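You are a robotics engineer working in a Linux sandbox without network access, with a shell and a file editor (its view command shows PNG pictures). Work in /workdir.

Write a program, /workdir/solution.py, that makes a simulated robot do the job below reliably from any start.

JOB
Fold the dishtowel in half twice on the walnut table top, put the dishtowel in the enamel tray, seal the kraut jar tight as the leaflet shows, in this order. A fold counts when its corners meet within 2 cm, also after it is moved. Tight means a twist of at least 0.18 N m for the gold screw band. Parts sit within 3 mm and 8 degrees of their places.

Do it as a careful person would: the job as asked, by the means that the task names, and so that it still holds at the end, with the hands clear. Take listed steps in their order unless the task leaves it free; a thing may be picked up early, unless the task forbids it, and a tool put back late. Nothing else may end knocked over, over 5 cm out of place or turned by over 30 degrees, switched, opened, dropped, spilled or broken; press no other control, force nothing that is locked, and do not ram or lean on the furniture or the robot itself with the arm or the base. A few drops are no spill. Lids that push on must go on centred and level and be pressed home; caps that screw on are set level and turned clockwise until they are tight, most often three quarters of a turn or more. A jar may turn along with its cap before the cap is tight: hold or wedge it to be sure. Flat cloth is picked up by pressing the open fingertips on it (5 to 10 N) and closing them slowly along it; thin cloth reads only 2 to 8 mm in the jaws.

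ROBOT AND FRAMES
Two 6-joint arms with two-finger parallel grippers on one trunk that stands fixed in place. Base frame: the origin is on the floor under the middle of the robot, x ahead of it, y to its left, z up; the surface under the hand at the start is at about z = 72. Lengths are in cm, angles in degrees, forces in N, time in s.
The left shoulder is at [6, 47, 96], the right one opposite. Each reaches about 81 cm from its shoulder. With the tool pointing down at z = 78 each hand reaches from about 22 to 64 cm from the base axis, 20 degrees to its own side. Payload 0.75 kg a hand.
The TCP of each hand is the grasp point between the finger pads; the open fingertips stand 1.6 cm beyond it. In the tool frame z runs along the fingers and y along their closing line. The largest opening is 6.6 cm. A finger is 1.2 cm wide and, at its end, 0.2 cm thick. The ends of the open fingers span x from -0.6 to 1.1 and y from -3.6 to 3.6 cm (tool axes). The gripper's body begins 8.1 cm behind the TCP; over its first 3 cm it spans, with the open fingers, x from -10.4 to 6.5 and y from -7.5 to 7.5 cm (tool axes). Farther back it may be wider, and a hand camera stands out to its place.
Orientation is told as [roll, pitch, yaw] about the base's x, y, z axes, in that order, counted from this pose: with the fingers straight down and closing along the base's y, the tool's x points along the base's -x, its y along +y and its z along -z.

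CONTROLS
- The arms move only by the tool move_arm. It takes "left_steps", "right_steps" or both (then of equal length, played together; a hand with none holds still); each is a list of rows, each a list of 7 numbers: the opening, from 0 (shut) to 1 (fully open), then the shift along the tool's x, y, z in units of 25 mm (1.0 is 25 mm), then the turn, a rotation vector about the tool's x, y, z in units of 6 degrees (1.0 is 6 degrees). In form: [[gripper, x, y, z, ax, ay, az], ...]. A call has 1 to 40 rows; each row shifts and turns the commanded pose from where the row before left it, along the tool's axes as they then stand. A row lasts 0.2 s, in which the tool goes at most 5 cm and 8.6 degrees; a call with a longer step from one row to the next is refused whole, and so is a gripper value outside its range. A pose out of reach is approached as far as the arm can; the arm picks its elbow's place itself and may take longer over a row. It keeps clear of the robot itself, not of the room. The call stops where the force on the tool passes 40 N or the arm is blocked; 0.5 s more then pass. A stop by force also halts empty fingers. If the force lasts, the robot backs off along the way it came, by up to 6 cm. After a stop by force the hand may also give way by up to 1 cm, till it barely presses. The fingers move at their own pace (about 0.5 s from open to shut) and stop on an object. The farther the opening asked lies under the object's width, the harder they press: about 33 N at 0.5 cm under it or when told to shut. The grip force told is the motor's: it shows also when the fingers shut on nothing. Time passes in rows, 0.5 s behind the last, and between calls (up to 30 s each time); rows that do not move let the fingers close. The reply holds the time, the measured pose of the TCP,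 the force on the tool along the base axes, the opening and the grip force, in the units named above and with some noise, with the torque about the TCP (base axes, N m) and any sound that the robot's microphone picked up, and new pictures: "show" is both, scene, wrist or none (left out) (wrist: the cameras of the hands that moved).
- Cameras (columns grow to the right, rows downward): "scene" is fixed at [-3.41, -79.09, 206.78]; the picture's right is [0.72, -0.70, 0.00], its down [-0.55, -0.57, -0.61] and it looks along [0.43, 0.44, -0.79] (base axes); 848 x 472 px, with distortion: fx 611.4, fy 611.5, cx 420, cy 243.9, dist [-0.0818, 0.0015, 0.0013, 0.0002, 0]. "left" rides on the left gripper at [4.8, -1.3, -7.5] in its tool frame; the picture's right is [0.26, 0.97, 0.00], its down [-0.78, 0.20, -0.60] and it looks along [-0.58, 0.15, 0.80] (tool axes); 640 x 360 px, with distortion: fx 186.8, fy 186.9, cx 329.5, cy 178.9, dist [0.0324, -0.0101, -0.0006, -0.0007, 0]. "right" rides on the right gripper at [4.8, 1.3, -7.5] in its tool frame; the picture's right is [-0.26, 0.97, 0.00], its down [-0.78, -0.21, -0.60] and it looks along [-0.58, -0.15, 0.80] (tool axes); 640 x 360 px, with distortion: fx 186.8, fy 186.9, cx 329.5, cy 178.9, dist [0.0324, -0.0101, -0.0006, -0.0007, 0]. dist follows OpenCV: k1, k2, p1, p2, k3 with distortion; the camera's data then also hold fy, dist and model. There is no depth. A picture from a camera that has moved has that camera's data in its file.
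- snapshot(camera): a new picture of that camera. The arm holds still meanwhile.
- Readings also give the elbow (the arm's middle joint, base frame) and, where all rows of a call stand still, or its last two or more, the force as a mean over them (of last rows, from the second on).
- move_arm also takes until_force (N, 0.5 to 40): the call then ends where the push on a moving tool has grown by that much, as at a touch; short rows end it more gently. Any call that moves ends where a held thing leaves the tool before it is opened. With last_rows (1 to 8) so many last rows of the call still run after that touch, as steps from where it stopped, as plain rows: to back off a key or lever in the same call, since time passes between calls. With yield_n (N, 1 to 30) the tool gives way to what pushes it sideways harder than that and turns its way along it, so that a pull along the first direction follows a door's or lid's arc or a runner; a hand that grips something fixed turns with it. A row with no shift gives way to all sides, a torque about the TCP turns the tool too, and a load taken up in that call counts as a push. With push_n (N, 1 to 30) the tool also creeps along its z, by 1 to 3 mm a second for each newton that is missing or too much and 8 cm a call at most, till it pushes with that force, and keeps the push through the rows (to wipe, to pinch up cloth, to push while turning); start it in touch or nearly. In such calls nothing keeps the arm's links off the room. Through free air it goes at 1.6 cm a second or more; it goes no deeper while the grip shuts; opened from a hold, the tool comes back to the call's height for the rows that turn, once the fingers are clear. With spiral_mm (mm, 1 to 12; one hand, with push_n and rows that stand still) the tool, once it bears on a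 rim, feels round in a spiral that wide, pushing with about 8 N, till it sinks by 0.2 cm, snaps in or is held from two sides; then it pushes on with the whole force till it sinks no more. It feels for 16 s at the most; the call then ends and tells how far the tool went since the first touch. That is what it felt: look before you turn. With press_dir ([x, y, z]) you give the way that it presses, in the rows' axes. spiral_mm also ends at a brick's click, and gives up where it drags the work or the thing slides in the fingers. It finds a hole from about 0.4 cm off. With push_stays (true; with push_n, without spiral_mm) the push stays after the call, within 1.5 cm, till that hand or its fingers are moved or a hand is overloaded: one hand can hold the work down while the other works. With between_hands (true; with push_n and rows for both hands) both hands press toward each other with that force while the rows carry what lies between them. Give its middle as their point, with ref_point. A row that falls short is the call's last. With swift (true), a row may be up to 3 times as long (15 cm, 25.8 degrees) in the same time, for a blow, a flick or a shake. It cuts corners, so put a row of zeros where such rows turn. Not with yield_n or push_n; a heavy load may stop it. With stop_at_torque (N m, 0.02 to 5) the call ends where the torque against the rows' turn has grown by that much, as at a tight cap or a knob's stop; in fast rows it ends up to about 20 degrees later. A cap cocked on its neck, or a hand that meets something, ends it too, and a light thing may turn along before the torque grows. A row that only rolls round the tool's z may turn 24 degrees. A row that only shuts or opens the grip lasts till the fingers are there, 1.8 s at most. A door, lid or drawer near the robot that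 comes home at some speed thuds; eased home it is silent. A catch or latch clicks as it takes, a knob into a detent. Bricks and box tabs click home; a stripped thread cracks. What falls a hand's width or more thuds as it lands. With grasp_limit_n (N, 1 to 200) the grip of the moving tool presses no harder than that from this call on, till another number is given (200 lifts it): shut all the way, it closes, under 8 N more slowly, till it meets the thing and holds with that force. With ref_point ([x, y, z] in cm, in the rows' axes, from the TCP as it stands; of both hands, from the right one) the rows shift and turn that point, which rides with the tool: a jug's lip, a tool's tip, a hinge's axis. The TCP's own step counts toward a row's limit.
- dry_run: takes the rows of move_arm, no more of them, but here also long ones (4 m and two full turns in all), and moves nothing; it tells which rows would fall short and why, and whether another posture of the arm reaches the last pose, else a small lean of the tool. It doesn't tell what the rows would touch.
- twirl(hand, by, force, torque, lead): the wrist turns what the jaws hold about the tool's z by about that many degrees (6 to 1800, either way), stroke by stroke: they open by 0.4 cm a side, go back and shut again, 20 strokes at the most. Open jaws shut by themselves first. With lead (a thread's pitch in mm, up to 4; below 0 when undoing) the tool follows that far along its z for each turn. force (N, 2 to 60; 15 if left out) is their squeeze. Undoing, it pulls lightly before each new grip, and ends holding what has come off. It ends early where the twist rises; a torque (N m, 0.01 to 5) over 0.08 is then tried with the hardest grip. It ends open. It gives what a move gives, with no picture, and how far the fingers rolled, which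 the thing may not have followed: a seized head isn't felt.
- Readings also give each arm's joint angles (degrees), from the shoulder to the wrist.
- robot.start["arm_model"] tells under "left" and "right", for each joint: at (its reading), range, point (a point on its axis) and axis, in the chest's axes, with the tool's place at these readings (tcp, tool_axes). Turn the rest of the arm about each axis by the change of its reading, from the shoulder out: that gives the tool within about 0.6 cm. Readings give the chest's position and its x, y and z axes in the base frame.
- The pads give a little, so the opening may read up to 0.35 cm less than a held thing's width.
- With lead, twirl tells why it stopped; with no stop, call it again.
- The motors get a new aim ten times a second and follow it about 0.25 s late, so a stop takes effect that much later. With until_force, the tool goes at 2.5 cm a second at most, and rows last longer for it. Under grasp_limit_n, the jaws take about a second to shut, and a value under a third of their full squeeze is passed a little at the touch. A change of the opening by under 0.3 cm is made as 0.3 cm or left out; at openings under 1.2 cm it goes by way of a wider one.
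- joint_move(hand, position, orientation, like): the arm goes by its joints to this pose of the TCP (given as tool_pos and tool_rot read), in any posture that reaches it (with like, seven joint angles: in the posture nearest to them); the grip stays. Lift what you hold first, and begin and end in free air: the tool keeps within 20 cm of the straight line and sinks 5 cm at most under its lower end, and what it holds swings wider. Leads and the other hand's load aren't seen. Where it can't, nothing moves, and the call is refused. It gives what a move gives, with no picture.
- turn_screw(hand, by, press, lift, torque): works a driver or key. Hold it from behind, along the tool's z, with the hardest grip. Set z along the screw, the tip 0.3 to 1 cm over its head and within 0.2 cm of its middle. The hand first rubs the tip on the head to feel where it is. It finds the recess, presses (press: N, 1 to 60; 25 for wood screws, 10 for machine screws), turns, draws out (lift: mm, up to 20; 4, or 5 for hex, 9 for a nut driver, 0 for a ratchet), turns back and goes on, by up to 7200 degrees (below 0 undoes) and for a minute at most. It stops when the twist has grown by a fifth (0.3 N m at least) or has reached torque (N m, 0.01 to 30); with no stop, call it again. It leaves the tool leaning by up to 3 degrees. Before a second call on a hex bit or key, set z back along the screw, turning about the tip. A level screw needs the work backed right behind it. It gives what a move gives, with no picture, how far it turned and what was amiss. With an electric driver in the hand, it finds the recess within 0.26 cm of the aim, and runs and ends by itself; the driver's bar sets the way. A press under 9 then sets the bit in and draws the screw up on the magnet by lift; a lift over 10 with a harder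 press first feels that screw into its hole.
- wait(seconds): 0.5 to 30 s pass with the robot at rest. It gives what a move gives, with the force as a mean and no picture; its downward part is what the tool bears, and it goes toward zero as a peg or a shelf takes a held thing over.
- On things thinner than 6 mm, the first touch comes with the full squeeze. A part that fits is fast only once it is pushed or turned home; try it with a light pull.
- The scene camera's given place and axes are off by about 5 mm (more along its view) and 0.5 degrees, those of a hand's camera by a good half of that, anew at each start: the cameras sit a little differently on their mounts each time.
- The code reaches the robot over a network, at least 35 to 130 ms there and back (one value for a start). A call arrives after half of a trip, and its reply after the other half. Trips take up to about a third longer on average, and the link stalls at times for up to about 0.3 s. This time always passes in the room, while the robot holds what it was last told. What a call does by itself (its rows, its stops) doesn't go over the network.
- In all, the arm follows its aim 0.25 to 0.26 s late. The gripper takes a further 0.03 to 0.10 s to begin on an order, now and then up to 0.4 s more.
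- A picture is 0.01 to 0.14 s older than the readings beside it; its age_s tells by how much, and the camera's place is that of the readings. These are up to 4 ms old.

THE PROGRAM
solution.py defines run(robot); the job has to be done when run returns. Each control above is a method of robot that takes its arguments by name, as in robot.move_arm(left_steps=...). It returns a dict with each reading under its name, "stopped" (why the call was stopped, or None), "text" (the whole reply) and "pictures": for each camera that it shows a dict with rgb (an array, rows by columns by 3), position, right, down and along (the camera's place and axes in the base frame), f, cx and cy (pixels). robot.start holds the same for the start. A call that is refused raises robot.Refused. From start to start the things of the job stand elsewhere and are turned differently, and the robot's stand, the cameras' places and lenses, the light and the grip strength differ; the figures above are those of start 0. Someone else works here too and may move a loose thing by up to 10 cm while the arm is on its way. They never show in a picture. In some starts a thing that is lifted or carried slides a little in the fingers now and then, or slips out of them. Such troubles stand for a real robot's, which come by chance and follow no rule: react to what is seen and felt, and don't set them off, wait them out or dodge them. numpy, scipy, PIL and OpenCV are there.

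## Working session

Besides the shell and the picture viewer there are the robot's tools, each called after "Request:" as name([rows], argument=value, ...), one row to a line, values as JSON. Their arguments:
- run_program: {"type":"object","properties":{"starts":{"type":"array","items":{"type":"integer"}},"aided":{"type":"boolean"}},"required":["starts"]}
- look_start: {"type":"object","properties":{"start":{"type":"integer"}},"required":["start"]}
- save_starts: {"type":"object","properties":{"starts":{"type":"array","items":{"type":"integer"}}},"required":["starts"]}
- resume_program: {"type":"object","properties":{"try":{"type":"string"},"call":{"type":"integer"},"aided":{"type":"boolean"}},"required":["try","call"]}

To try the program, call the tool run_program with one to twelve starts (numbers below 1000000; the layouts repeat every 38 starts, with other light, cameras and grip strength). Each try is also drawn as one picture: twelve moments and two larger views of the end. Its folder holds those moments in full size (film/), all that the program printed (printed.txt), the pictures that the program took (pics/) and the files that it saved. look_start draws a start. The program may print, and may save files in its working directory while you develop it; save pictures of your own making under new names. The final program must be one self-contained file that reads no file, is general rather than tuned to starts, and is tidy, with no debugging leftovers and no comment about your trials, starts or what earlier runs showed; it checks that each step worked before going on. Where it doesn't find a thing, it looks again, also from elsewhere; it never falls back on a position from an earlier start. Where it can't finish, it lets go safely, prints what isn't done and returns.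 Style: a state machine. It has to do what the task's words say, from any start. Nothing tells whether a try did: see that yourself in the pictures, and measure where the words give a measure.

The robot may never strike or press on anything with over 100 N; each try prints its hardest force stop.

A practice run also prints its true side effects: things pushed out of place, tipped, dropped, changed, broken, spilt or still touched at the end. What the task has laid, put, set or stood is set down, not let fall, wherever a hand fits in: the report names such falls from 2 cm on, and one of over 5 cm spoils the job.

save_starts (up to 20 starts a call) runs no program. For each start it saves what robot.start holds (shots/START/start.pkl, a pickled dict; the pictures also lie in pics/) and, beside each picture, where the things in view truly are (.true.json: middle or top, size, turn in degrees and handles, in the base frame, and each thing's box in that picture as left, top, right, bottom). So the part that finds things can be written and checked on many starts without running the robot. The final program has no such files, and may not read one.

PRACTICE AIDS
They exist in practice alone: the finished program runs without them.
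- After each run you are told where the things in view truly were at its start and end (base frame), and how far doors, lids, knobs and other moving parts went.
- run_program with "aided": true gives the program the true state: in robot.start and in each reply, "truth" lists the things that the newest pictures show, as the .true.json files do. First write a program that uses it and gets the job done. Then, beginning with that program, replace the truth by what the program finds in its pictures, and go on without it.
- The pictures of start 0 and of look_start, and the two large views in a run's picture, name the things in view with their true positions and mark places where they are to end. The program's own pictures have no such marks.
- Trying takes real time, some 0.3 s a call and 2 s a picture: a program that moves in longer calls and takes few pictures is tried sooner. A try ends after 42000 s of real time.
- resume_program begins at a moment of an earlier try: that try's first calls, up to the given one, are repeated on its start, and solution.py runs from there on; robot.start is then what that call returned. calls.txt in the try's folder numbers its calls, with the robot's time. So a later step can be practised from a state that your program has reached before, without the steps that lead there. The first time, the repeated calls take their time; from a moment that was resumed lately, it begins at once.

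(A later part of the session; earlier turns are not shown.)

```bash
cd /workdir; cat src/c_rig.py src/i_job.py src/e_scene.py
```

```text
# ---------------------------------------------------------------- moving

class Rig:
    """The robot, moved in true poses."""

    def __init__(self, robot):
        self.robot = robot
        self.left, self.right = self.arms = [Arm(name, robot.start) for name in ("left", "right")]
        self.stopped = None

    def call(self, control, **arguments):
        reply = getattr(self.robot, control)(**arguments)
        if "left_tool_pos" in reply:
            for arm in self.arms:
                arm.read(reply)
        return reply

    def look(self, arm):
        return View(self.call("snapshot", camera=arm.name)["pictures"][arm.name], arm)

    def move(self, plans, speed=14.0, free=True, still=0, may_stop=False, **options):
        """Lead each arm in plans through its list of poses, all in step. Returns the reply.

        A pose may carry two more items: the opening to arrive with, and the force to push with.
        With free set the hands are taken to touch nothing, so that their lag tells of friction.
        """
        tracks = {arm: ([], [], []) for arm in plans}
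        for stage in zip(*plans.values()):
            stage = [(way[:2], arm.opening if len(way) < 3 or way[2] is None else way[2], way[3] if len(way) > 3 else 0 * UP)
                     for arm, way in zip(plans, stage)]
            count = int(np.ceil(max(max(norm(pose[0] - arm.goal[0]) / (0.2 * speed), norm(push - arm.push) / 4,
                                        arm.turn_to(pose) / min(6.5, 0.5 * speed + 1), 1)
                                    for arm, (pose, _, push) in zip(plans, stage))))
            for arm, (pose, opening, push) in zip(plans, stage):
                poses, openings, pushes = tracks[arm]
                poses.extend(arm.path(pose, count))
                openings.extend(np.linspace(arm.opening, opening, count + 1)[1:])
                pushes.extend(np.linspace(arm.push, push, count + 1)[1:])
                arm.opening, arm.push = opening, push
        before = {arm: arm.q for arm in plans}
        rows = {arm: arm.rows(*track) for arm, track in tracks.items()}
        total = max(map(len, rows.values())) + still
        for arm, listed in rows.items():
            listed.extend([[listed[-1][0]] + [0] * 6] * (total - len(listed)))
            if free and still:
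                listed.append(arm.resting_row())
        total += bool(free and still)
        show = options.pop("show", None)
        for part in np.array_split(np.arange(total), -(-total // 40)):
            if show and part[-1] == total - 1:
                options["show"] = show
            reply = self.play({arm: [listed[i] for i in part] for arm, listed in rows.items()}, **options)
            if self.stopped:
                break
        if free and not self.stopped:
            for arm in plans:
                arm.learn_friction(before[arm])
        if self.stopped and not may_stop:
            raise Trouble("a move was cut short: " + self.stopped)
        return reply

    def move_and_look(self, plans, **options):
        pictures = self.move(plans, still=1, show="wrist", **options)["pictures"]
        return [View(pictures[arm.name], arm) for arm in plans]

    def play(self, rows, **options):
        """Play ready-made rows for some arms."""
        reply = self.call("move_arm", **{arm.name + "_steps": listed for arm, listed in rows.items()}, **options)
        self.stopped = reply["stopped"] or next((key for key in reply if "out of reach" in key), None)
        if self.stopped:
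            for arm in rows:
                arm.forget_command()
        return reply

    def grip(self, arms, *openings, **options):
        """Take the fingers through these openings while the hands stay as they are."""
        for arm in arms:
            arm.opening = openings[-1]
        return self.play({arm: [[float(opening / JAWS)] + [0] * 6 for opening in openings] for arm in arms}, **options)

    def roll(self, arm, degrees, pace=20, **options):
        return self.play({arm: arm.rolling_rows(degrees, pace)}, **options)

    def settle(self, arms, within=0.05, tries=6):
        """Correct the hands until they are at their goals. Returns the largest error left."""
        for attempt in range(tries + 1):
            errors = [arm.error() for arm in arms]
            off = [arm for arm, error in zip(arms, errors) if error > within]
            if not off or attempt == tries:
                return max(errors)
            self.move({arm: [arm.goal] for arm in off}, still=1)


CALIBRATION_POSES = [       # of the left hand: x, y, z, heading, tilt, roll
    (33, 16, 98, -25, 15, 0), (38, 15, 91, -40, 15, 10), (46, 16, 89, -50, 5, -10), (48, 20, 90, -10, 5, -14),
    (42, 22, 95, 0, 25, 0), (32, 24, 91, 15, 10, 14), (29, 34, 97, 5, 28, 0), (32, 42, 90, -15, 5, -14),
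    (38, 48, 96, -30, 25, 8), (48, 46, 90, -65, 8, 14), (52, 38, 92, -40, 15, -8), (46, 36, 102, -5, 25, 0),
    (44, 32, 90, 35, 5, 0), (38, 28, 100, -20, 5, 0),
]


def survey(rig):
    """Take both hand cameras round the table and return their views."""
    views = []
    for x, y, z, heading, tilt, roll in CALIBRATION_POSES:
        views += rig.move_and_look({arm: [(np.array([x, side * y, z]), tool_axes(side * heading, tilt, side * roll), JAWS)]
                                    for arm, side in ((rig.left, 1), (rig.right, -1))})
    return views


# ---------------------------------------------------------------- the state machine

TASKS = ["fold the dishtowel once", "fold it a second time", "lay it in the tray", "seal the jar"]
MOST_TROUBLES = 5       # for one state of the towel's work, or for one part of the jar


class Job:
    """Each state is a method that returns the next state. A state that meets trouble is followed by its remedy."""

    def __init__(self, robot):
        self.rig, self.scene = Rig(robot), Scene()
        self.handler = Handler(self.rig, self.scene)
        self.folder, self.sealer = Folder(self.handler), Sealer(self.handler)
        self.views, self.undone, self.afresh, self.troubles = [], list(TASKS), False, collections.Counter()
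        self.remedies = {
            self.survey: self.survey, self.find_parts: self.find_parts,
            self.find_towel: self.look_for_towel, self.look_for_towel: self.look_for_towel,
            self.make_room: self.drop_and_make_room, self.drop_and_make_room: self.drop_and_make_room,
            self.fold_once: self.look_for_towel, self.take_end: self.take_end_again, self.take_end_again: self.take_end_again,
            self.check_packet: self.check_packet, self.stage_packet: self.check_packet, self.lay_in_tray: self.check_packet,
            self.check_tray: self.check_tray, self.place_jar: self.place_jar, self.locate_jar: self.locate_jar,
            self.fetch: self.regain_part, self.line_up: self.regain_part, self.insert: self.regain_part,
            self.regain_part: self.regain_part, self.screw: self.leave_band, self.finish: self.fetch,
            self.withdraw: self.withdraw,
        }

    @property
    def step(self):
        return len(self.undone), len(self.sealer.stack)

    def run(self):
        state = self.survey
        while state:
            log('STATE', state.__name__) #DEV
            try:
                state = state()
            except (Trouble, np.linalg.LinAlgError, self.rig.robot.Refused) as trouble:
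                print(f"{state.__name__}: {trouble}")
                log('TROUBLE', state.__name__, trouble) #DEV
                self.troubles[self.step] += 1
                if state == self.give_up:
                    break
                state = self.remedies.get(state, self.give_up) if self.troubles[self.step] <= MOST_TROUBLES else self.give_up
                state = on_trouble(self, state) #DEV
        print("Not done: " + "; ".join(self.undone) if self.undone else "The job is done.")

    def done(self, task):
        self.undone = [other for other in self.undone if other != TASKS[task]]

    def free_hand(self, arm):
        """Open a hand that is at the towel, and raise it."""
        self.rig.grip([arm], JAWS, JAWS)
        if arm.pose[0][2] < TABLE + 12:
            self.rig.move({arm: [eased(arm, raised(arm.pose, 8))]}, speed=8, free=False, may_stop=True)

    # Looking round

    def survey(self):
        self.views += survey(self.rig)
        features = calibrate(self.rig.arms, self.views)
        for arm in self.rig.arms:
            balance_white(arm, self.views)
            arm.goal = arm.pose
        self.scene.near_edge = find_near_edge(self.views)
        self.scene.boxes |= find_leaflet(features)
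        self.scene.add_tray(self.views)
        return self.find_parts

    def find_parts(self):
        self.handler.park(self.rig.right)
        views = self.handler.overview()
        for name in SHAPES:
            if not self.scene.search(name, views):
                self.scene.search(name, views + self.views)
            log(describe(self.scene.bodies[name]) if name in self.scene.bodies else 'MISSING ' + name) #DEV
        self.scene.add_board(views)
        if "jar" not in self.scene.bodies:
            raise Trouble("the jar is not to be seen")
        return self.find_towel

    def find_towel(self):
        self.folder.find(self.views)
        return self.make_room

    def look_for_towel(self):
        self.views = []
        for arm in self.rig.arms:
            self.free_hand(arm)
        for arm, side in zip(self.rig.arms, (1, -1)):
            self.views += [self.folder.look_down(arm, np.array([x, 12 * side, 0]), 28) for x in (36, 54)]
            self.handler.park(arm)
        return self.find_towel

    # The towel

    def make_room(self):
        """Move the nearest part away for as long as one is on the towel or the folding has no room."""
        towel, bodies = self.folder.patch, self.scene.bodies
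        area = Box(above(towel.middle, 0), (LENGTH, WIDTH, 0), turn(UP * towel.heading))
        gap, name = min((area.distance(bodies[name].hull()).min(), name) for name in PARTS if name in bodies)
        if gap > (1.0 if self.troubles[self.step] < 2 else 0.05) and self.folder.plan():
            return self.fold_once
        if gap > 7:
            raise Trouble("there is no room to fold the towel")
        log('clearing', name, round(gap, 1)) #DEV
        self.handler.park(self.rig.right)
        self.scene.boxes["towel"] = Box(area.middle - 8 * X, (LENGTH + 4, WIDTH + 20, 0), area.axes)
        try:
            self.handler.relay(self.handler.inspect(name), self.handler.jar_route()[-1])
        finally:
            del self.scene.boxes["towel"]
        return self.make_room

    def drop_and_make_room(self):
        self.handler.set_aside()
        return self.make_room

    def fold_once(self):
        self.folder.draw_near()
        self.folder.pinch()
        self.folder.lay_strip()
        self.done(0)
        return self.take_end

    def take_end(self):
        self.folder.get_under()
        self.folder.take_end()
        return self.fold_again

    def take_end_again(self):
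        self.free_hand(self.rig.right)
        self.folder.get_under_again()
        self.folder.take_end()
        return self.fold_again

    def fold_again(self):
        self.folder.turn_over()
        return self.check_packet

    def check_packet(self):
        if self.rig.right.opening < JAWS or self.rig.right.pose[0][2] < TABLE + 5:
            self.free_hand(self.rig.right)
        packet = self.folder.find_packet()
        if abs(packet.length - LENGTH / 2) < 2.5 and abs(packet.breadth - BREADTH) < 2.5:
            self.done(1)
        return self.check_tray if self.folder.in_tray() else self.stage_packet

    def stage_packet(self):
        self.folder.bring_beside_tray()
        return self.lay_in_tray

    def lay_in_tray(self):
        self.folder.scoop()
        self.folder.drag_in()
        return self.check_tray

    def check_tray(self):
        self.folder.find_packet(0.4)
        if self.folder.in_tray():
            self.done(2)
        self.handler.park(self.rig.right)
        return self.place_jar

    # The jar

    def place_jar(self):
        self.handler.set_aside()
        self.handler.move_jar()
        return self.locate_jar

    def locate_jar(self):
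        self.sealer.locate()
        return self.fetch

    def fetch(self):
        self.afresh = False
        self.sealer.fetch()
        return self.line_up

    def line_up(self):
        self.sealer.line_up(self.afresh)
        return self.insert

    def insert(self):
        self.sealer.insert()
        if self.sealer.part == "band":
            return self.screw
        self.sealer.let_go()
        return self.finish

    def regain_part(self):
        """Lift the part for a new try, or find out where it has gone."""
        if not self.handler.load:
            return self.fetch
        if self.handler.holds():
            self.sealer.back_off()
            self.afresh = True
            return self.line_up
        return self.finish if self.sealer.lose() else self.fetch

    def screw(self):
        return self.finish if self.sealer.screw() else self.screw

    def leave_band(self):
        if self.handler.load:
            self.sealer.let_go()
        return self.screw

    def finish(self):
        self.sealer.finish()
        if len(self.sealer.stack) < len(SHAPES):
            return self.fetch
        self.done(3)
        return self.withdraw

    # The end

    def withdraw(self):
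        for arm in self.rig.arms:
            self.handler.park(arm)

    def give_up(self):
        with contextlib.suppress(Trouble):
            self.handler.set_aside()
        for arm in self.rig.arms:
            self.free_hand(arm)


def run(robot):
    Job(robot).run()


# ---------------------------------------------------------------- the scene

HAND_BOXES = (      # rail, camera stand, camera and wrist, by opposite corners in the tool's frame
    ((-3, -8, -11.5), (3, 8, -7.7)), ((-10.9, -2.6, -13), (-3, 2.6, -8)),
    ((3, -3.2, -10.5), (6.7, 3.2, -6.4)), ((-3.5, -3.5, -23), (3.5, 3.5, -17)))
PARTS_AREA, WHOLE_AREA = ((18, 0), (82, 66)), ((18, -22), (82, 66))
SURE = 0.45     # merit from which a body counts as seen


@functools.cache
def hand_points(opening):
    """Points on the hand in the tool's frame, and the gap that each has to keep."""
    body = []
    for low, high in HAND_BOXES:
        ticks = [np.linspace(a, b, int((b - a) / 2) + 2) for a, b in zip(low, high)]
        points = np.stack(np.meshgrid(*ticks), -1).reshape(-1, 3)
        body.append(points[np.any((points == low) | (points == high), 1)])
    finger = np.vstack([np.linspace(a, b, 4, endpoint=False) for a, b in zip(FINGER_SECTIONS, FINGER_SECTIONS[1:])])
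    finger = np.concatenate([finger, (finger + np.roll(finger, 1, 1)) / 2]).reshape(-1, 3) + Y * opening / 2
    points = np.vstack([finger, finger * [1, -1, 1]] + body)
    return points, np.interp(points[:, 2], [-6, FINGER], [0.8, 0.15])


class Box:
    def __init__(self, middle, size, axes=np.eye(3)):
        self.middle, self.half, self.axes = np.array(middle, float), np.array(size) / 2, axes

    def size(self):
        return norm(self.half)

    def distance(self, points):
        return box_distance(np.abs((points - self.middle) @ self.axes) - self.half)


class Tray(Box):
    def distance(self, points):
        hollow = Box(self.middle + UP * 10.3, (2 * self.half[0] - 1.8, 2 * self.half[1] - 1.8, 20), self.axes)
        return np.maximum(super().distance(points), -hollow.distance(points))


def find_rectangle(views, material, size, z, area):
    """Middle, axes and contrast of the patch of a material that is most like a rectangle of this size."""
    points = grid(*area, 0.5, z)
    likeness = from_above(views, points, material)[0]
    span = np.ceil(np.hypot(*size) / 2) + 3
    offsets, found = grid((-span, -span), (span + 0.1, span + 0.1), 0.5, 0), []
    for heading in range(-90, 90, 2):
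        beyond = (np.abs(offsets @ turn(UP * heading))[..., :2] - np.divide(size, 2)).max(-1)
        weights = np.clip(-2 * beyond, -1, 1) * np.exp(-np.abs(beyond) / 3) * (beyond < 3)
        weights /= np.where(weights > 0, weights.clip(0).sum(), (-weights).clip(0).sum())
        contrast = cv2.filter2D(likeness, -1, weights, borderType=cv2.BORDER_CONSTANT)
        found.append((points.reshape(-1, 3)[contrast.argmax()], turn(UP * heading), contrast.max()))
    return max(found, key=lambda rectangle: rectangle[2])


def find_leaflet(features):
    """Boxes round the leaning leaflet and its foot, from the features that lie in its plane."""
    points = features[np.all((features > (52, -50, TABLE + 2)) & (features < (98, 50, TABLE + 27)), 1)]
    if len(points) < 12:
        raise Trouble("the leaflet is not to be seen")
    a, b, c = points[np.random.default_rng(0).integers(len(points), size=(3, 400))]
    normals = unit(np.cross(b - a, c - a))
    near = np.abs(normals @ points.T - np.sum(normals * a, 1)[:, None]) < 0.5
    points = points[near[np.argmax(near.sum(1) * (np.abs(normals[:, 0]) > 0.7))]]
    normal = np.linalg.svd(points - points.mean(0))[2][2]
    axes = turn(UP * bearing(normal * np.sign(normal[0])))
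    sheet = axes @ turn(Y * 30)
    edges = np.percentile(points @ sheet[:, 1], (1, 99))
    middle = sheet @ [np.median(points @ sheet[:, 0]), edges.mean(), 0]
    middle += sheet[:, 2] * (TABLE + 13.5 - middle[2]) / sheet[2, 2]
    width = 44 + abs(edges[1] - edges[0] - 40)
    return {"leaflet": Box(middle, (1.5, width, 32), sheet),
            "leaflet foot": Box(at_height(middle + 2 * axes[:, 0], TABLE), (21, width, 2), axes)}


def find_near_edge(views):
    """The x of the table's near edge: the line that all views show at the same place."""
    points, total, count = grid((14, -45), (36, 45), 0.25, TABLE)[:, ::8], 0, 0
    for view in views:
        pixels, normals = view.normals(points, Y)
        shown = view.shows(pixels, 6) & (view.eye[0] - points[..., 0] > -12)
        shown &= ndimage.maximum_filter1d(view.sample(pixels, view.likeness("towel")), 9, 0) < 0.3
        total, count = total + (shown * view.edginess(pixels, normals)).sum(1), count + shown.sum(1)
    clarity = total / (count + 20)
    return points[np.argmax(clarity - ndimage.median_filter(clarity, 13)), 0, 0]


class Scene:
    """Where the things are."""

    def __init__(self):
        self.bodies, self.near_edge = {}, None
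        self.boxes = {"trunk": Box((0, 0, 41), (35, 200, 83))}

    def others(self):
        return list(self.bodies.values())

    def gaps(self, points, without=()):
        """How far each point is from the nearest thing."""
        middle, gaps = points.mean(0), np.full(len(points), 12.0)
        span = norm(points - middle).max() + 4
        for name, thing in (self.bodies | self.boxes).items():
            if name not in without and norm(thing.middle - middle) < span + thing.size():
                gaps = np.minimum(gaps, thing.distance(points))
        return gaps

    def room(self, pose, opening, without=(), load=None):
        """The room that a hand and its load have to spare at a pose."""
        points, needs = hand_points(round(opening, 1))
        points = points @ pose[1].T + pose[0]
        if (over_table := np.min(points[:, 2] - TABLE - needs + needs.min())) < 0:
            return over_table
        room = np.min(self.gaps(points, without) - needs)
        return min(room, self.gaps(load.carried(pose).hull(), without).min()) if load else room

    def search(self, name, views, area=PARTS_AREA, least=SURE - 0.15):
        """Look for a body in an area of the table and note it if it is there. Returns whether it is."""
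        others = [body for body in self.others() if body.name != name]
        fits = [identify(name, spot, views, others) for spot in likely_spots(name, views, *area, 3)]
        for fit in fits:
            fit.merit -= 0.3 * any(body.distance(fit.middle) < 0 and body.merit > fit.merit for body in others)
        best = max(fits, key=lambda fit: fit.merit, default=None)
        if best and best.merit > least:
            self.bodies[name] = best
            return True
        return False

    def add_board(self, views):
        middle, axes, contrast = find_rectangle(views, "board", (19, 8), TABLE + 1, PARTS_AREA)
        if contrast < 0.15:
            raise Trouble("the parts board is not to be seen")
        gasket = self.bodies.get("gasket")
        along = axes[:, 0] * (np.sign((gasket.foot - middle) @ axes[:, 0]) if gasket else 1)
        for name, shift, size in (("board", 0, (19.4, 8.4, 2)), ("peg", 6, (4.2, 4.2, 5.2)),
                                  ("bung holder", -0.7, (2.2, 2.2, 4)), ("chamber holder", -6.3, (2.8, 2.8, 6))):
            self.boxes[name] = Box(at_height(middle + shift * along, TABLE), size, axes)

    def add_tray(self, views):
        middle, axes, contrast = find_rectangle(views, "lid", (27, 22), TABLE + 2.5, ((20, -72), (84, -8)))
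        if contrast < 0.08:
            raise Trouble("the tray is not to be seen")
        self.boxes["tray"] = Tray(at_height(middle, TABLE), (27, 22, 5), axes)

    def mind_hand(self, pose):
        """Count the hand that holds still among the things."""
        for k, (low, high) in enumerate(HAND_BOXES + (((-2, -5.5, -8), (2, 5.5, FINGER)),)):
            self.boxes[f"hand {k}"] = Box(pose[0] + pose[1] @ np.add(low, high) / 2, np.subtract(high, low) + 1, pose[1])

    def forget_hand(self):
        self.boxes = {name: box for name, box in self.boxes.items() if not name.startswith("hand")}
```

```bash
cd /workdir; cat src/d_body.py; cat dev/z2.py dev/harness.py
```

```text
# ---------------------------------------------------------------- the jar and its parts

SHAPES = {      # rings of inner radius, outer radius, bottom and top
    "jar": ((0, 3.9, 0, 0.2), (0, 4.1, 0.2, 7.8), (0, 3.93, 7.8, 8.5), (0, 3.63, 8.5, 9.1), (0, 3.18, 9.1, 9.55),
            (0, 2.55, 9.55, 11.2), (0, 2.07, 11.2, 11.5)),
    "weight": ((0, 1.78, 0, 0.74), (0, 0.475, 0.74, 2.0)),
    "gasket": ((2.13, 2.55, 0, 0.4),),
    "lid": ((0.67, 1.8, 0, 0.5), (0.67, 2.55, 0.5, 0.9), (0.67, 1.19, 0.9, 2.0)),
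    "band": ((2.6, 2.88, 0, 1.7), (1.7, 2.88, 1.7, 1.9)),
    "bung": ((0.42, 0.63, 0, 1.0), (0.42, 1.1, 1.0, 1.9)),
    "chamber": ((0, 0.37, 0, 1.4), (0, 1.6, 1.4, 1.6), (1.34, 1.6, 1.6, 5.1), (0, 0.41, 1.6, 4.5)),
    "bell": ((0.78, 0.95, 0, 2.9), (0, 0.95, 2.9, 3.05)),
    "cap": ((1.64, 1.9, 0, 1.35), (0, 1.9, 1.35, 1.58)),
}
PARTS = list(SHAPES)[1:]        # in the leaflet's order
LEANS = {"jar": (), "gasket": (), "weight": (135,), "lid": (125, 180), "bung": (65, 90, 180), "chamber": (20, 90, 180)}


@functools.cache
def outline_samples(name):
    """Rows of radius, height, angle, side (of a contour; 0 on a circle) and length."""
    rings = SHAPES[name]
    circles = [(r, z) for ring in rings for r in ring[:2] for z in ring[2:] if r]
    rows = []
    for r, z in (circle for circle in circles if circles.count(circle) == 1):
        count = int(16 + 16 * r)
        rows += [(r, z, 2 * np.pi * k / count, 0, 2 * np.pi * r / count) for k in range(count)]
    for _, r, bottom, top in rings:
        count = int(np.ceil((top - bottom) / 0.3))
        rows += [(r, bottom + (top - bottom) * (k + 0.5) / count, 0, side, (top - bottom) / count)
                 for k in range(count) for side in (1, -1)]
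    return np.array(rows)


class Body:
    """One of the round things, at a pose given by its foot and its axis."""

    def __init__(self, name, foot, axis=UP):
        self.name, self.foot, self.axis = name, np.array(foot, float), unit(axis)
        self.rings = np.array(SHAPES[name])
        self.radius, self.height = self.rings[:, 1].max(), self.rings[:, 3].max()
        self.middle = self.at(self.height / 2)
        self.lean = angle(self.axis, UP)
        self.merit = 0.0

    def at(self, height):
        return self.foot + self.axis * height

    def moved(self, shift, rotation=np.eye(3)):
        """The body turned about its middle and shifted."""
        axis = rotation @ self.axis
        return Body(self.name, self.middle + shift - axis * self.height / 2, axis)

    def bottom(self):
        heights = self.rings[:, 2:] * self.axis[2] - self.rings[:, 1:2] * norm(self.axis[:2])
        return self.foot[2] + heights.min()

    def resting(self, z):
        return self.moved(UP * (z - self.bottom()))

    def carried(self, pose):
        """The body, given in a tool's frame, with the tool at this pose."""
        return Body(self.name, pose[0] + pose[1] @ self.foot, pose[1] @ self.axis)

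    def seen_from(self, pose):
        return Body(self.name, (self.foot - pose[0]) @ pose[1], self.axis @ pose[1])

    def distance(self, points):
        height = (points - self.foot) @ self.axis
        radius = norm(points - self.at(height[..., None]))
        _, outer, bottom, top = self.rings.T
        beside, beyond = radius[..., None] - outer, np.abs(height[..., None] - (top + bottom) / 2) - (top - bottom) / 2
        return box_distance(np.stack([beside, beyond], -1)).min(-1)

    def hull(self):
        return np.vstack([self.circle(outer, z, int(8 + 4 * outer))
                          for _, outer, bottom, top in self.rings for z in np.linspace(bottom, top, int(top - bottom) + 2)])

    def circle(self, radius, height, count=12):
        angles = np.linspace(0, 2 * np.pi, count, endpoint=False)
        return self.at(height) + radius * np.c_[np.cos(angles), np.sin(angles), 0 * angles] @ swing(UP, self.axis).T

    def hides(self, points, eye):
        rays = unit(eye - points)
        start = points + 0.09 * rays - self.foot
        height, climb = start @ self.axis, rays @ self.axis + 1e-9
        start, rays = start - height[:, None] * self.axis, rays - climb[:, None] * self.axis
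        nearest = -np.sum(start * rays, 1) / (np.sum(rays * rays, 1) + 1e-9)
        hidden = np.zeros(len(points), bool)
        for inner, outer, bottom, top in self.rings:
            enter, leave = np.sort([(bottom + 0.03 - height) / climb, (top - 0.03 - height) / climb], 0)
            enter = np.maximum(enter, 0)
            least, first, last = (norm(start + t[:, None] * rays) for t in (np.clip(nearest, enter, leave), enter, leave))
            hidden |= (leave > enter) & (least < outer - 0.03) & (np.maximum(first, last) > inner + 0.03)
        return hidden

    def edges(self, view, others):
        """Points, tangents and lengths of the edges that a view should show."""
        radius, height, phase, side, length = outline_samples(self.name).T
        toward_eye = np.cross(self.axis, np.cross(view.eye - self.foot, self.axis))
        front, beside = unit(toward_eye), unit(np.cross(self.axis, toward_eye))
        phase = (phase + side * np.arccos(np.minimum(radius / norm(toward_eye), 1)))[:, None]
        points = self.at(height[:, None]) + radius[:, None] * (np.cos(phase) * front + np.sin(phase) * beside)
        tangents = np.where(side[:, None] != 0, self.axis, np.cos(phase) * beside - np.sin(phase) * front)
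        seen = view.shows(view.project(points)) & ((side == 0) | (radius < norm(toward_eye)))
        for body in [self] + self.behind(view, others):
            seen &= ~body.hides(points, view.eye)
        if self.name == "jar":      # of the glass only the silhouette shows
            seen &= ~self.hides(points, 2 * points - view.eye)
        return points[seen], tangents[seen], length[seen]

    def behind(self, view, others):
        """The other bodies that may be in the way."""
        sight = unit(self.middle - view.eye)
        return [other for other in others if other.name != self.name
                and norm(np.cross(other.middle - view.eye, sight)) < self.size() + other.size()]

    def size(self):
        return np.hypot(self.radius, self.height / 2)

    def best_views(self, views, others, count=4):
        worth = [self.edges(view, others)[2].sum() / norm(view.eye - self.middle) ** 1.5 for view in views]
        return [views[k] for k in np.argsort(worth)[::-1][:count] if worth[k] > 0.3 * max(worth)]

    def merits(self, views, others, shifts=np.zeros((1, 3))):
        """How well the edges and the colour agree with the views, for each of these shifts."""
        inner = np.vstack([self.circle((a + b) / 2, (c + d) / 2) for a, b, c, d in self.rings])
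        total = np.zeros(len(shifts))
        for view in views:
            points, tangents, length = self.edges(view, others)
            if len(points) < 8:
                continue
            pixels, normals = view.normals(points, tangents)
            length = length * norm(np.cross(tangents, unit(points - view.eye)))
            clarity = view.edginess(pixels + np.tensordot(shifts, view.flow(points), 1), normals)
            total += (clarity - 0.2) @ length / (0.6 * length.sum() + min(4 * self.size(), 12))
            pixels = view.project(inner)
            colour = view.sample(pixels + np.tensordot(shifts, view.flow(inner), 1), view.likeness(self.name))
            total += 0.4 * (colour * view.shows(pixels)).mean(1)
        return total / max(len(views), 1)

    def aligned(self, views, others, span=1.2, frame=np.eye(3)):
        """The body slid along the frame's first two axes to where it agrees best."""
        shift, merit = best_shift([self], views, others, span, frame)
        body = self.moved(shift)
        body.merit = merit
        return body

    def fitted(self, views, others, slack, reaches=(4, 3, 2, 2, 1.5, 1.5), frame=np.eye(3)):
        """The body fitted to the edges in the views; slack is the doubt in shift and turn along the frame's axes."""
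        body, change = self, np.zeros(6)
        for reach in reaches:
            system = np.diag(np.asarray(slack, float) ** -2)
            slope = -system @ change
            for view in views:
                points, tangents, length = body.edges(view, others)
                if len(points) < 8:
                    continue
                pixels, normals = view.normals(points, tangents)
                offset, weight = view.nearest_edges(pixels, normals, reach)
                pull = np.sum(view.flow(points) * normals, 2).T @ frame
                rows = np.c_[pull, np.radians(np.cross((points - body.middle) @ frame, pull))]
                weight *= 3 * length / (1 + (offset / (0.4 * reach)) ** 2) ** 2
                system += rows.T * weight @ rows
                slope += rows.T @ (weight * offset)
            change = change + np.linalg.solve(system, slope)
            body = self.moved(frame @ change[:3], turn(frame @ change[3:]))
        body.merit = body.merits(views, others)[0]
        return body


def best_shift(bodies, views, others, span, frame=np.eye(3)):
    """The common shift along the frame's first two axes with which the bodies agree best, and its merit."""
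    shifts = grid((-span, -span), (1.01 * span, 1.01 * span), span / 8, 0).reshape(-1, 3) @ frame.T
    merits = np.mean([body.merits(views, others, shifts) for body in bodies], 0)
    return shifts[merits.argmax()], merits.max()


def likely_spots(name, views, low, high, count):
    """Places where the views show a patch of a body's colour and size."""
    body = Body(name, np.zeros(3))
    heights = {"gasket": [2.6], "chamber": [2.2], "jar": [1, 4, 7]}.get(name, [0.6 * body.height])
    layers = [grid(low, high, 0.25, TABLE + height) for height in heights]
    points, (likeness, seen) = np.mean(layers, 0), np.mean([from_above(views, layer, name) for layer in layers], 0)
    distance = norm(grid((-6, -6), (6.01, 6.01), 0.25, 0))
    inside = (distance < body.radius - 0.1) & (distance > body.rings[-1, 0] * (name in ("gasket", "band")))
    around = (distance > body.radius + 0.4) & (distance < body.radius + 1.5)
    contrast = cv2.filter2D(likeness, -1, inside / inside.sum() - around / around.sum() / len(layers)) * np.minimum(seen / 0.3, 1)
    peaks = (contrast == ndimage.maximum_filter(contrast, 11)) & (contrast > 0.03)
    return points[peaks][np.argsort(-contrast[peaks])[:count]]


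def identify(name, spot, views, others):
    """The pose of a body near a spot that agrees best with the views."""
    floors = {"gasket": (0, 2.2), "jar": (0,)}.get(name, (0, 1.0))
    leans = [(0, 0)] + [(lean, heading) for lean in LEANS.get(name, (90, 180))
                        for heading in range(0, 360, 360 if lean == 180 else 30)]
    guesses = [Body(name, spot, turn(np.cross(UP, toward(heading)) * lean) @ UP) for lean, heading in leans]
    guesses = [guess.moved(spot - guess.middle).resting(TABLE + floor) for guess in guesses
               for floor in (floors if guess.lean < 30 else floors[:1])]
    views = guesses[0].best_views(views, others)
    if name == "jar":
        guesses = [guesses[0].aligned(views, others, 2.4)]
    guesses = sorted((guess.aligned(views, others) for guess in guesses), key=lambda guess: -guess.merit)
    level = [guess for guess in guesses if guess.lean in (0, 180)]
    fits = [guess.fitted(views, others, (1, 1, 0.2, 0.3, 0.3, 1)) for guess in level[:2]]
    for guess in [guess for guess in guesses if guess not in level][:3]:
        fits.append(guess.fitted(views, others, (1, 1, 0.2, 4, 4, 15)))
        fits[-1].merit -= 0.03
    return max(fits, key=lambda fit: fit.merit - (0.12 if name in ("bell", "cap") else 0.06) * (fit.lean > 150))
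def corners(): return np.array(TAP.T['dishtowel']['own_corners'])
def spread():
    C=corners(); return np.round([norm(C[i]-C[j]) for i,j in((0,3),(1,2),(0,1),(3,2),(0,2),(1,3))],1)
def note(f,tag,views=None):
    p=f.patch; C=corners(); H=np.array(TAP.T['dishtowel']['corners']); m=(C[0]+C[3])/2
    TAP.kept.append((len(TAP.log)-1,tag,(p.middle,p.heading,p.length,p.breadth),C,H))
    if tag=='flat': return log(tag,'err',(p.middle-C.mean(0))[:2],round(p.heading-bearing(C[0]-C[1]+C[3]-C[2]),1),round(p.length,1),round(p.breadth,1))
    if tag=='fitted': return log(tag,p.middle[:2],round(p.heading),round(p.length,1),round(p.breadth,1),'corners at',np.array([(C.mean(0)-p.middle)@p.along,(C.mean(0)-p.middle)@p.across]),H.tolist())
    if tag in('laid','pinned','slid','gripped','released','before','spun','raised','wall'): return log(tag,spread()[:2],' '.join(f"c{i}({(C[i]-p.middle)@p.along:+.1f},{(C[i]-p.middle)@p.across:+.1f},{C[i,2]-72:.1f})" for i in(0,3,2,1)))
    log(tag,'REL',' '.join(f"c{i}({(C[i]-m)@p.along:+.1f},{(C[i]-m)@p.across:+.1f})" for i in(0,3,2,1)),'max',spread().max(),'z',(C[[0,3,2,1],2]-72).round(1).tolist(),'top',TAP.T['dishtowel']['top_z'],'m',m[:2].round(1).tolist(),'w',TAP.rig.right.width)
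def true_left(f,c,hd):
    C=corners(); t=level(C[0]+C[3])/2+.65*toward(hd); log('left corner err',round((c-t)@toward(hd),2),round((c-t)@toward(hd+90),2),'heading',round(hd,1)); return c if c.any() else t
def true_scene(scene):
    T=TAP.T; scene.near_edge=T[NAMES['table']]['top'][0]-34.5
    for k in ['jar']+PARTS:
        if t:=T.get(NAMES[k]):
            b=Body(k,np.zeros(3),turn(UP*t['yaw']*1.7)@turn(X*t['tilt']*(t['tilt']>5))@UP); scene.bodies[k]=b.moved(np.array(t['centre'])-b.middle).resting(t['foot_top_z'][0] if t['tilt']<30 else 72)
    if t:=T.get(NAMES['board']): scene.boxes['board']=Box(at_height(t.get('centre',t.get('top')),72),(19.4,8.4,2),turn(UP*(t['yaw']+90)))

def dump_towel(job):
    rig,h=job.rig,job.handler; R=rig.right; C=corners()
    for a in rig.arms: job.free_hand(a)
    h.park(rig.left); c=np.array(TAP.T['dishtowel']['centre']); tray=h.scene.boxes['tray'].middle
    if c[1]<-24: return h.park(R)
    p=at_height(c+([-2,-14,0] if spread().max()>45 else [0,-3,0]),TABLE+.2+FINGER); p[0]=min(p[0],50); B=tool_axes(90,0)
    h.travel(R,(p+UP*3,B),6)
    for k in range(3):
        rig.move({R:[(p,B,6),(p,B,None,-UP*10)]},speed=5,free=False,still=1,may_stop=True); rig.grip([R],3,0,0); rig.move({R:[(p+UP*3,B)]},speed=6,free=False,may_stop=True)
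        if R.width>.1: break
    q=np.array([min(tray[0],50),tray[1]-6,84]); rig.move({R:[(p+[0,-8,8],B),(q,B),(q+[0,-8,-2],B)]},free=False,may_stop=True); rig.grip([R],JAWS); h.park(R)
def on_trouble(job,state):
    if state==job.give_up and MODE=='full' and 'jar' in job.scene.bodies and not hasattr(job,'dumped') and len(job.undone)>1:
        job.dumped=1; job.handler.set_aside(); dump_towel(job); job.undone=job.undone[-1:]; return job.place_jar
    return state
_survey,_parts,_jar,_towel=Job.survey,Job.find_parts,Job.place_jar,Job.find_towel
def cached(job):
    if not os.path.exists(f'/workdir/dev/cal/{START}.v2') or START in FRESH:
        n=_survey(job); t=job.scene.boxes['tray']; pickle.dump([(a.offsets,a.sag,a.mount) for a in job.rig.arms],open('cal.pkl','wb')); return n
    job.scene.boxes=cached_calibration(job.rig)[0].boxes; job.scene.near_edge=TAP.T[NAMES['table']]['top'][0]-34.5
    return job.find_parts
def parts(job):
    if MODE!='cloth': _parts(job)
    else:
        true_scene(job.scene)
        for a in job.rig.arms: job.handler.park(a)
    if MODE=='seal': job.dumped=1; dump_towel(job); job.undone=job.undone[-1:]; return job.place_jar
    if job.views: return job.find_towel
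    C=corners(); job.folder.patch=Patch(C.mean(0)+[.4,-.4,0],bearing(C[0]-C[1]+C[3]-C[2])-1,LENGTH,WIDTH)
    return job.look_for_towel if START in LOOK else job.make_room
def jar(job): return _jar(job) if MODE!='cloth' else None
Job.survey,Job.find_parts,Job.place_jar=cached,parts,jar
def experiment(tap):
    global MODE
    MODE=next((m for m,ss in MODES.items() if START in ss),'full')
    if START in PLAN: globals().update(zip(KEYS,PLAN[START])); log(PLAN[START])
    job=Job(tap); tap.rig=job.rig; tap.job=job; job.run()


# ================================================================ DEV HARNESS
import os, pickle, time, traceback
np.set_printoptions(precision=2, suppress=True, linewidth=200)
START = int(os.getcwd().split("start")[-1].split("_")[0]) if "start" in os.getcwd() else -1
LOGF = open('log.txt', 'w') if START >= 0 else None
NAMES=dict(weight='stoneware pickle weight',gasket='orange jar gasket',lid='white airlock lid',band='gold screw band',bung='black rubber bung',chamber='clear airlock chamber',bell='green airlock bell',cap='red airlock cap',jar='kraut jar',board='airlock parts board',tray='enamel tray',towel='dishtowel',leaflet='kraut jar leaflet',table='walnut table top')
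class Tap:
    def __init__(s, r): s.r = r; s.start = r.start; s.Refused = r.Refused; s.log = [('start', {}, r.start, None)]; s.last = r.start; s.T = {}; s.rig = None; s.up(r.start); s.kept = []
    def up(s, r):
        for t in r.get('truth') or []: s.T[t['name']] = t
    def __getattr__(s, n):
        def f(**k):
            r = getattr(s.r, n)(**k); s.up(r)
            s.log.append((n, k, r, [(a.aim.copy(), a.goal, a.band.copy()) for a in s.rig.arms] if s.rig else None))
            if 'time_s' in r: s.last = r
            if r.get('stopped'): log('   STOP', r['stopped'][:150])
            for key in r:
                if 'out of reach' in key: log('   SHORT', key[:10], str(r[key])[:200])
                if any(w in key for w in ('sound', 'heard', 'click', 'microphone')): log('   SOUND', key, r[key])
            return r
        return f
TAP = None
def log(*a):
    if LOGF: print(f"[{len(TAP.log)-1} t{TAP.last['time_s']:.0f}]" if TAP else '', *a, file=LOGF, flush=True)
def describe(b):
    t = TAP.T.get(NAMES.get(b.name))
    return f"{b.name} {b.middle.round(1)} lean {b.lean:.0f} m{b.merit:.2f}" + (f" err {b.middle - t['centre']} T{t['tilt']}" if t else '')
def true_offset(n):
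    t, j = TAP.T.get(NAMES[n]), TAP.T.get('kraut jar')
    return t and j and f"{np.subtract(t['centre'], j['centre'])[:2]} z{t['foot_top_z'][0] - 72:.1f} T{t['tilt']}"
def keep(sealer, views, base):
    h = sealer.handler
    TAP.kept.append((len(TAP.log) - 1, sealer.part, base.name, [(v.arm.name, v.eye.copy()) for v in views], {n: (b.foot, b.axis) for n, b in h.scene.bodies.items()}, h.load and (h.held().foot, h.held().axis)))
def cached_calibration(rig, force=False):
    f = f'/workdir/dev/cal/{START}.v2'
    if os.path.exists(f) and not force:
        cal, features, tray = pickle.load(open(f, 'rb')); views = []
        for a, c in zip(rig.arms, cal): a.offsets, a.sag, a.mount, a.white = c
    else:
        views = survey(rig); features = calibrate(rig.arms, views)
        for a in rig.arms: balance_white(a, views)
        s = Scene(); s.add_tray(views); tray = s.boxes['tray']; tray = tray.middle, tray.half * 2, tray.axes
        pickle.dump(([(a.offsets, a.sag, a.mount, a.white) for a in rig.arms], features, tray), open(f, 'wb'))
    pickle.dump([(a.offsets, a.sag, a.mount) for a in rig.arms], open('cal.pkl', 'wb'))
    for a in rig.arms: a.goal = a.pose
    scene = Scene(); scene.boxes |= find_leaflet(features); scene.boxes['tray'] = Tray(*tray)
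    return scene, views
def run(robot):
    global TAP
    TAP = Tap(robot)
    try: experiment(TAP)
    except Exception: log(traceback.format_exc()); print(traceback.format_exc()[-80:])
    finally: pickle.dump(TAP.log, open('log.pkl', 'wb')); pickle.dump(TAP.kept, open('kept.pkl', 'wb'))
def new_rig(tap):
    tap.rig = Rig(tap); return tap.rig
```

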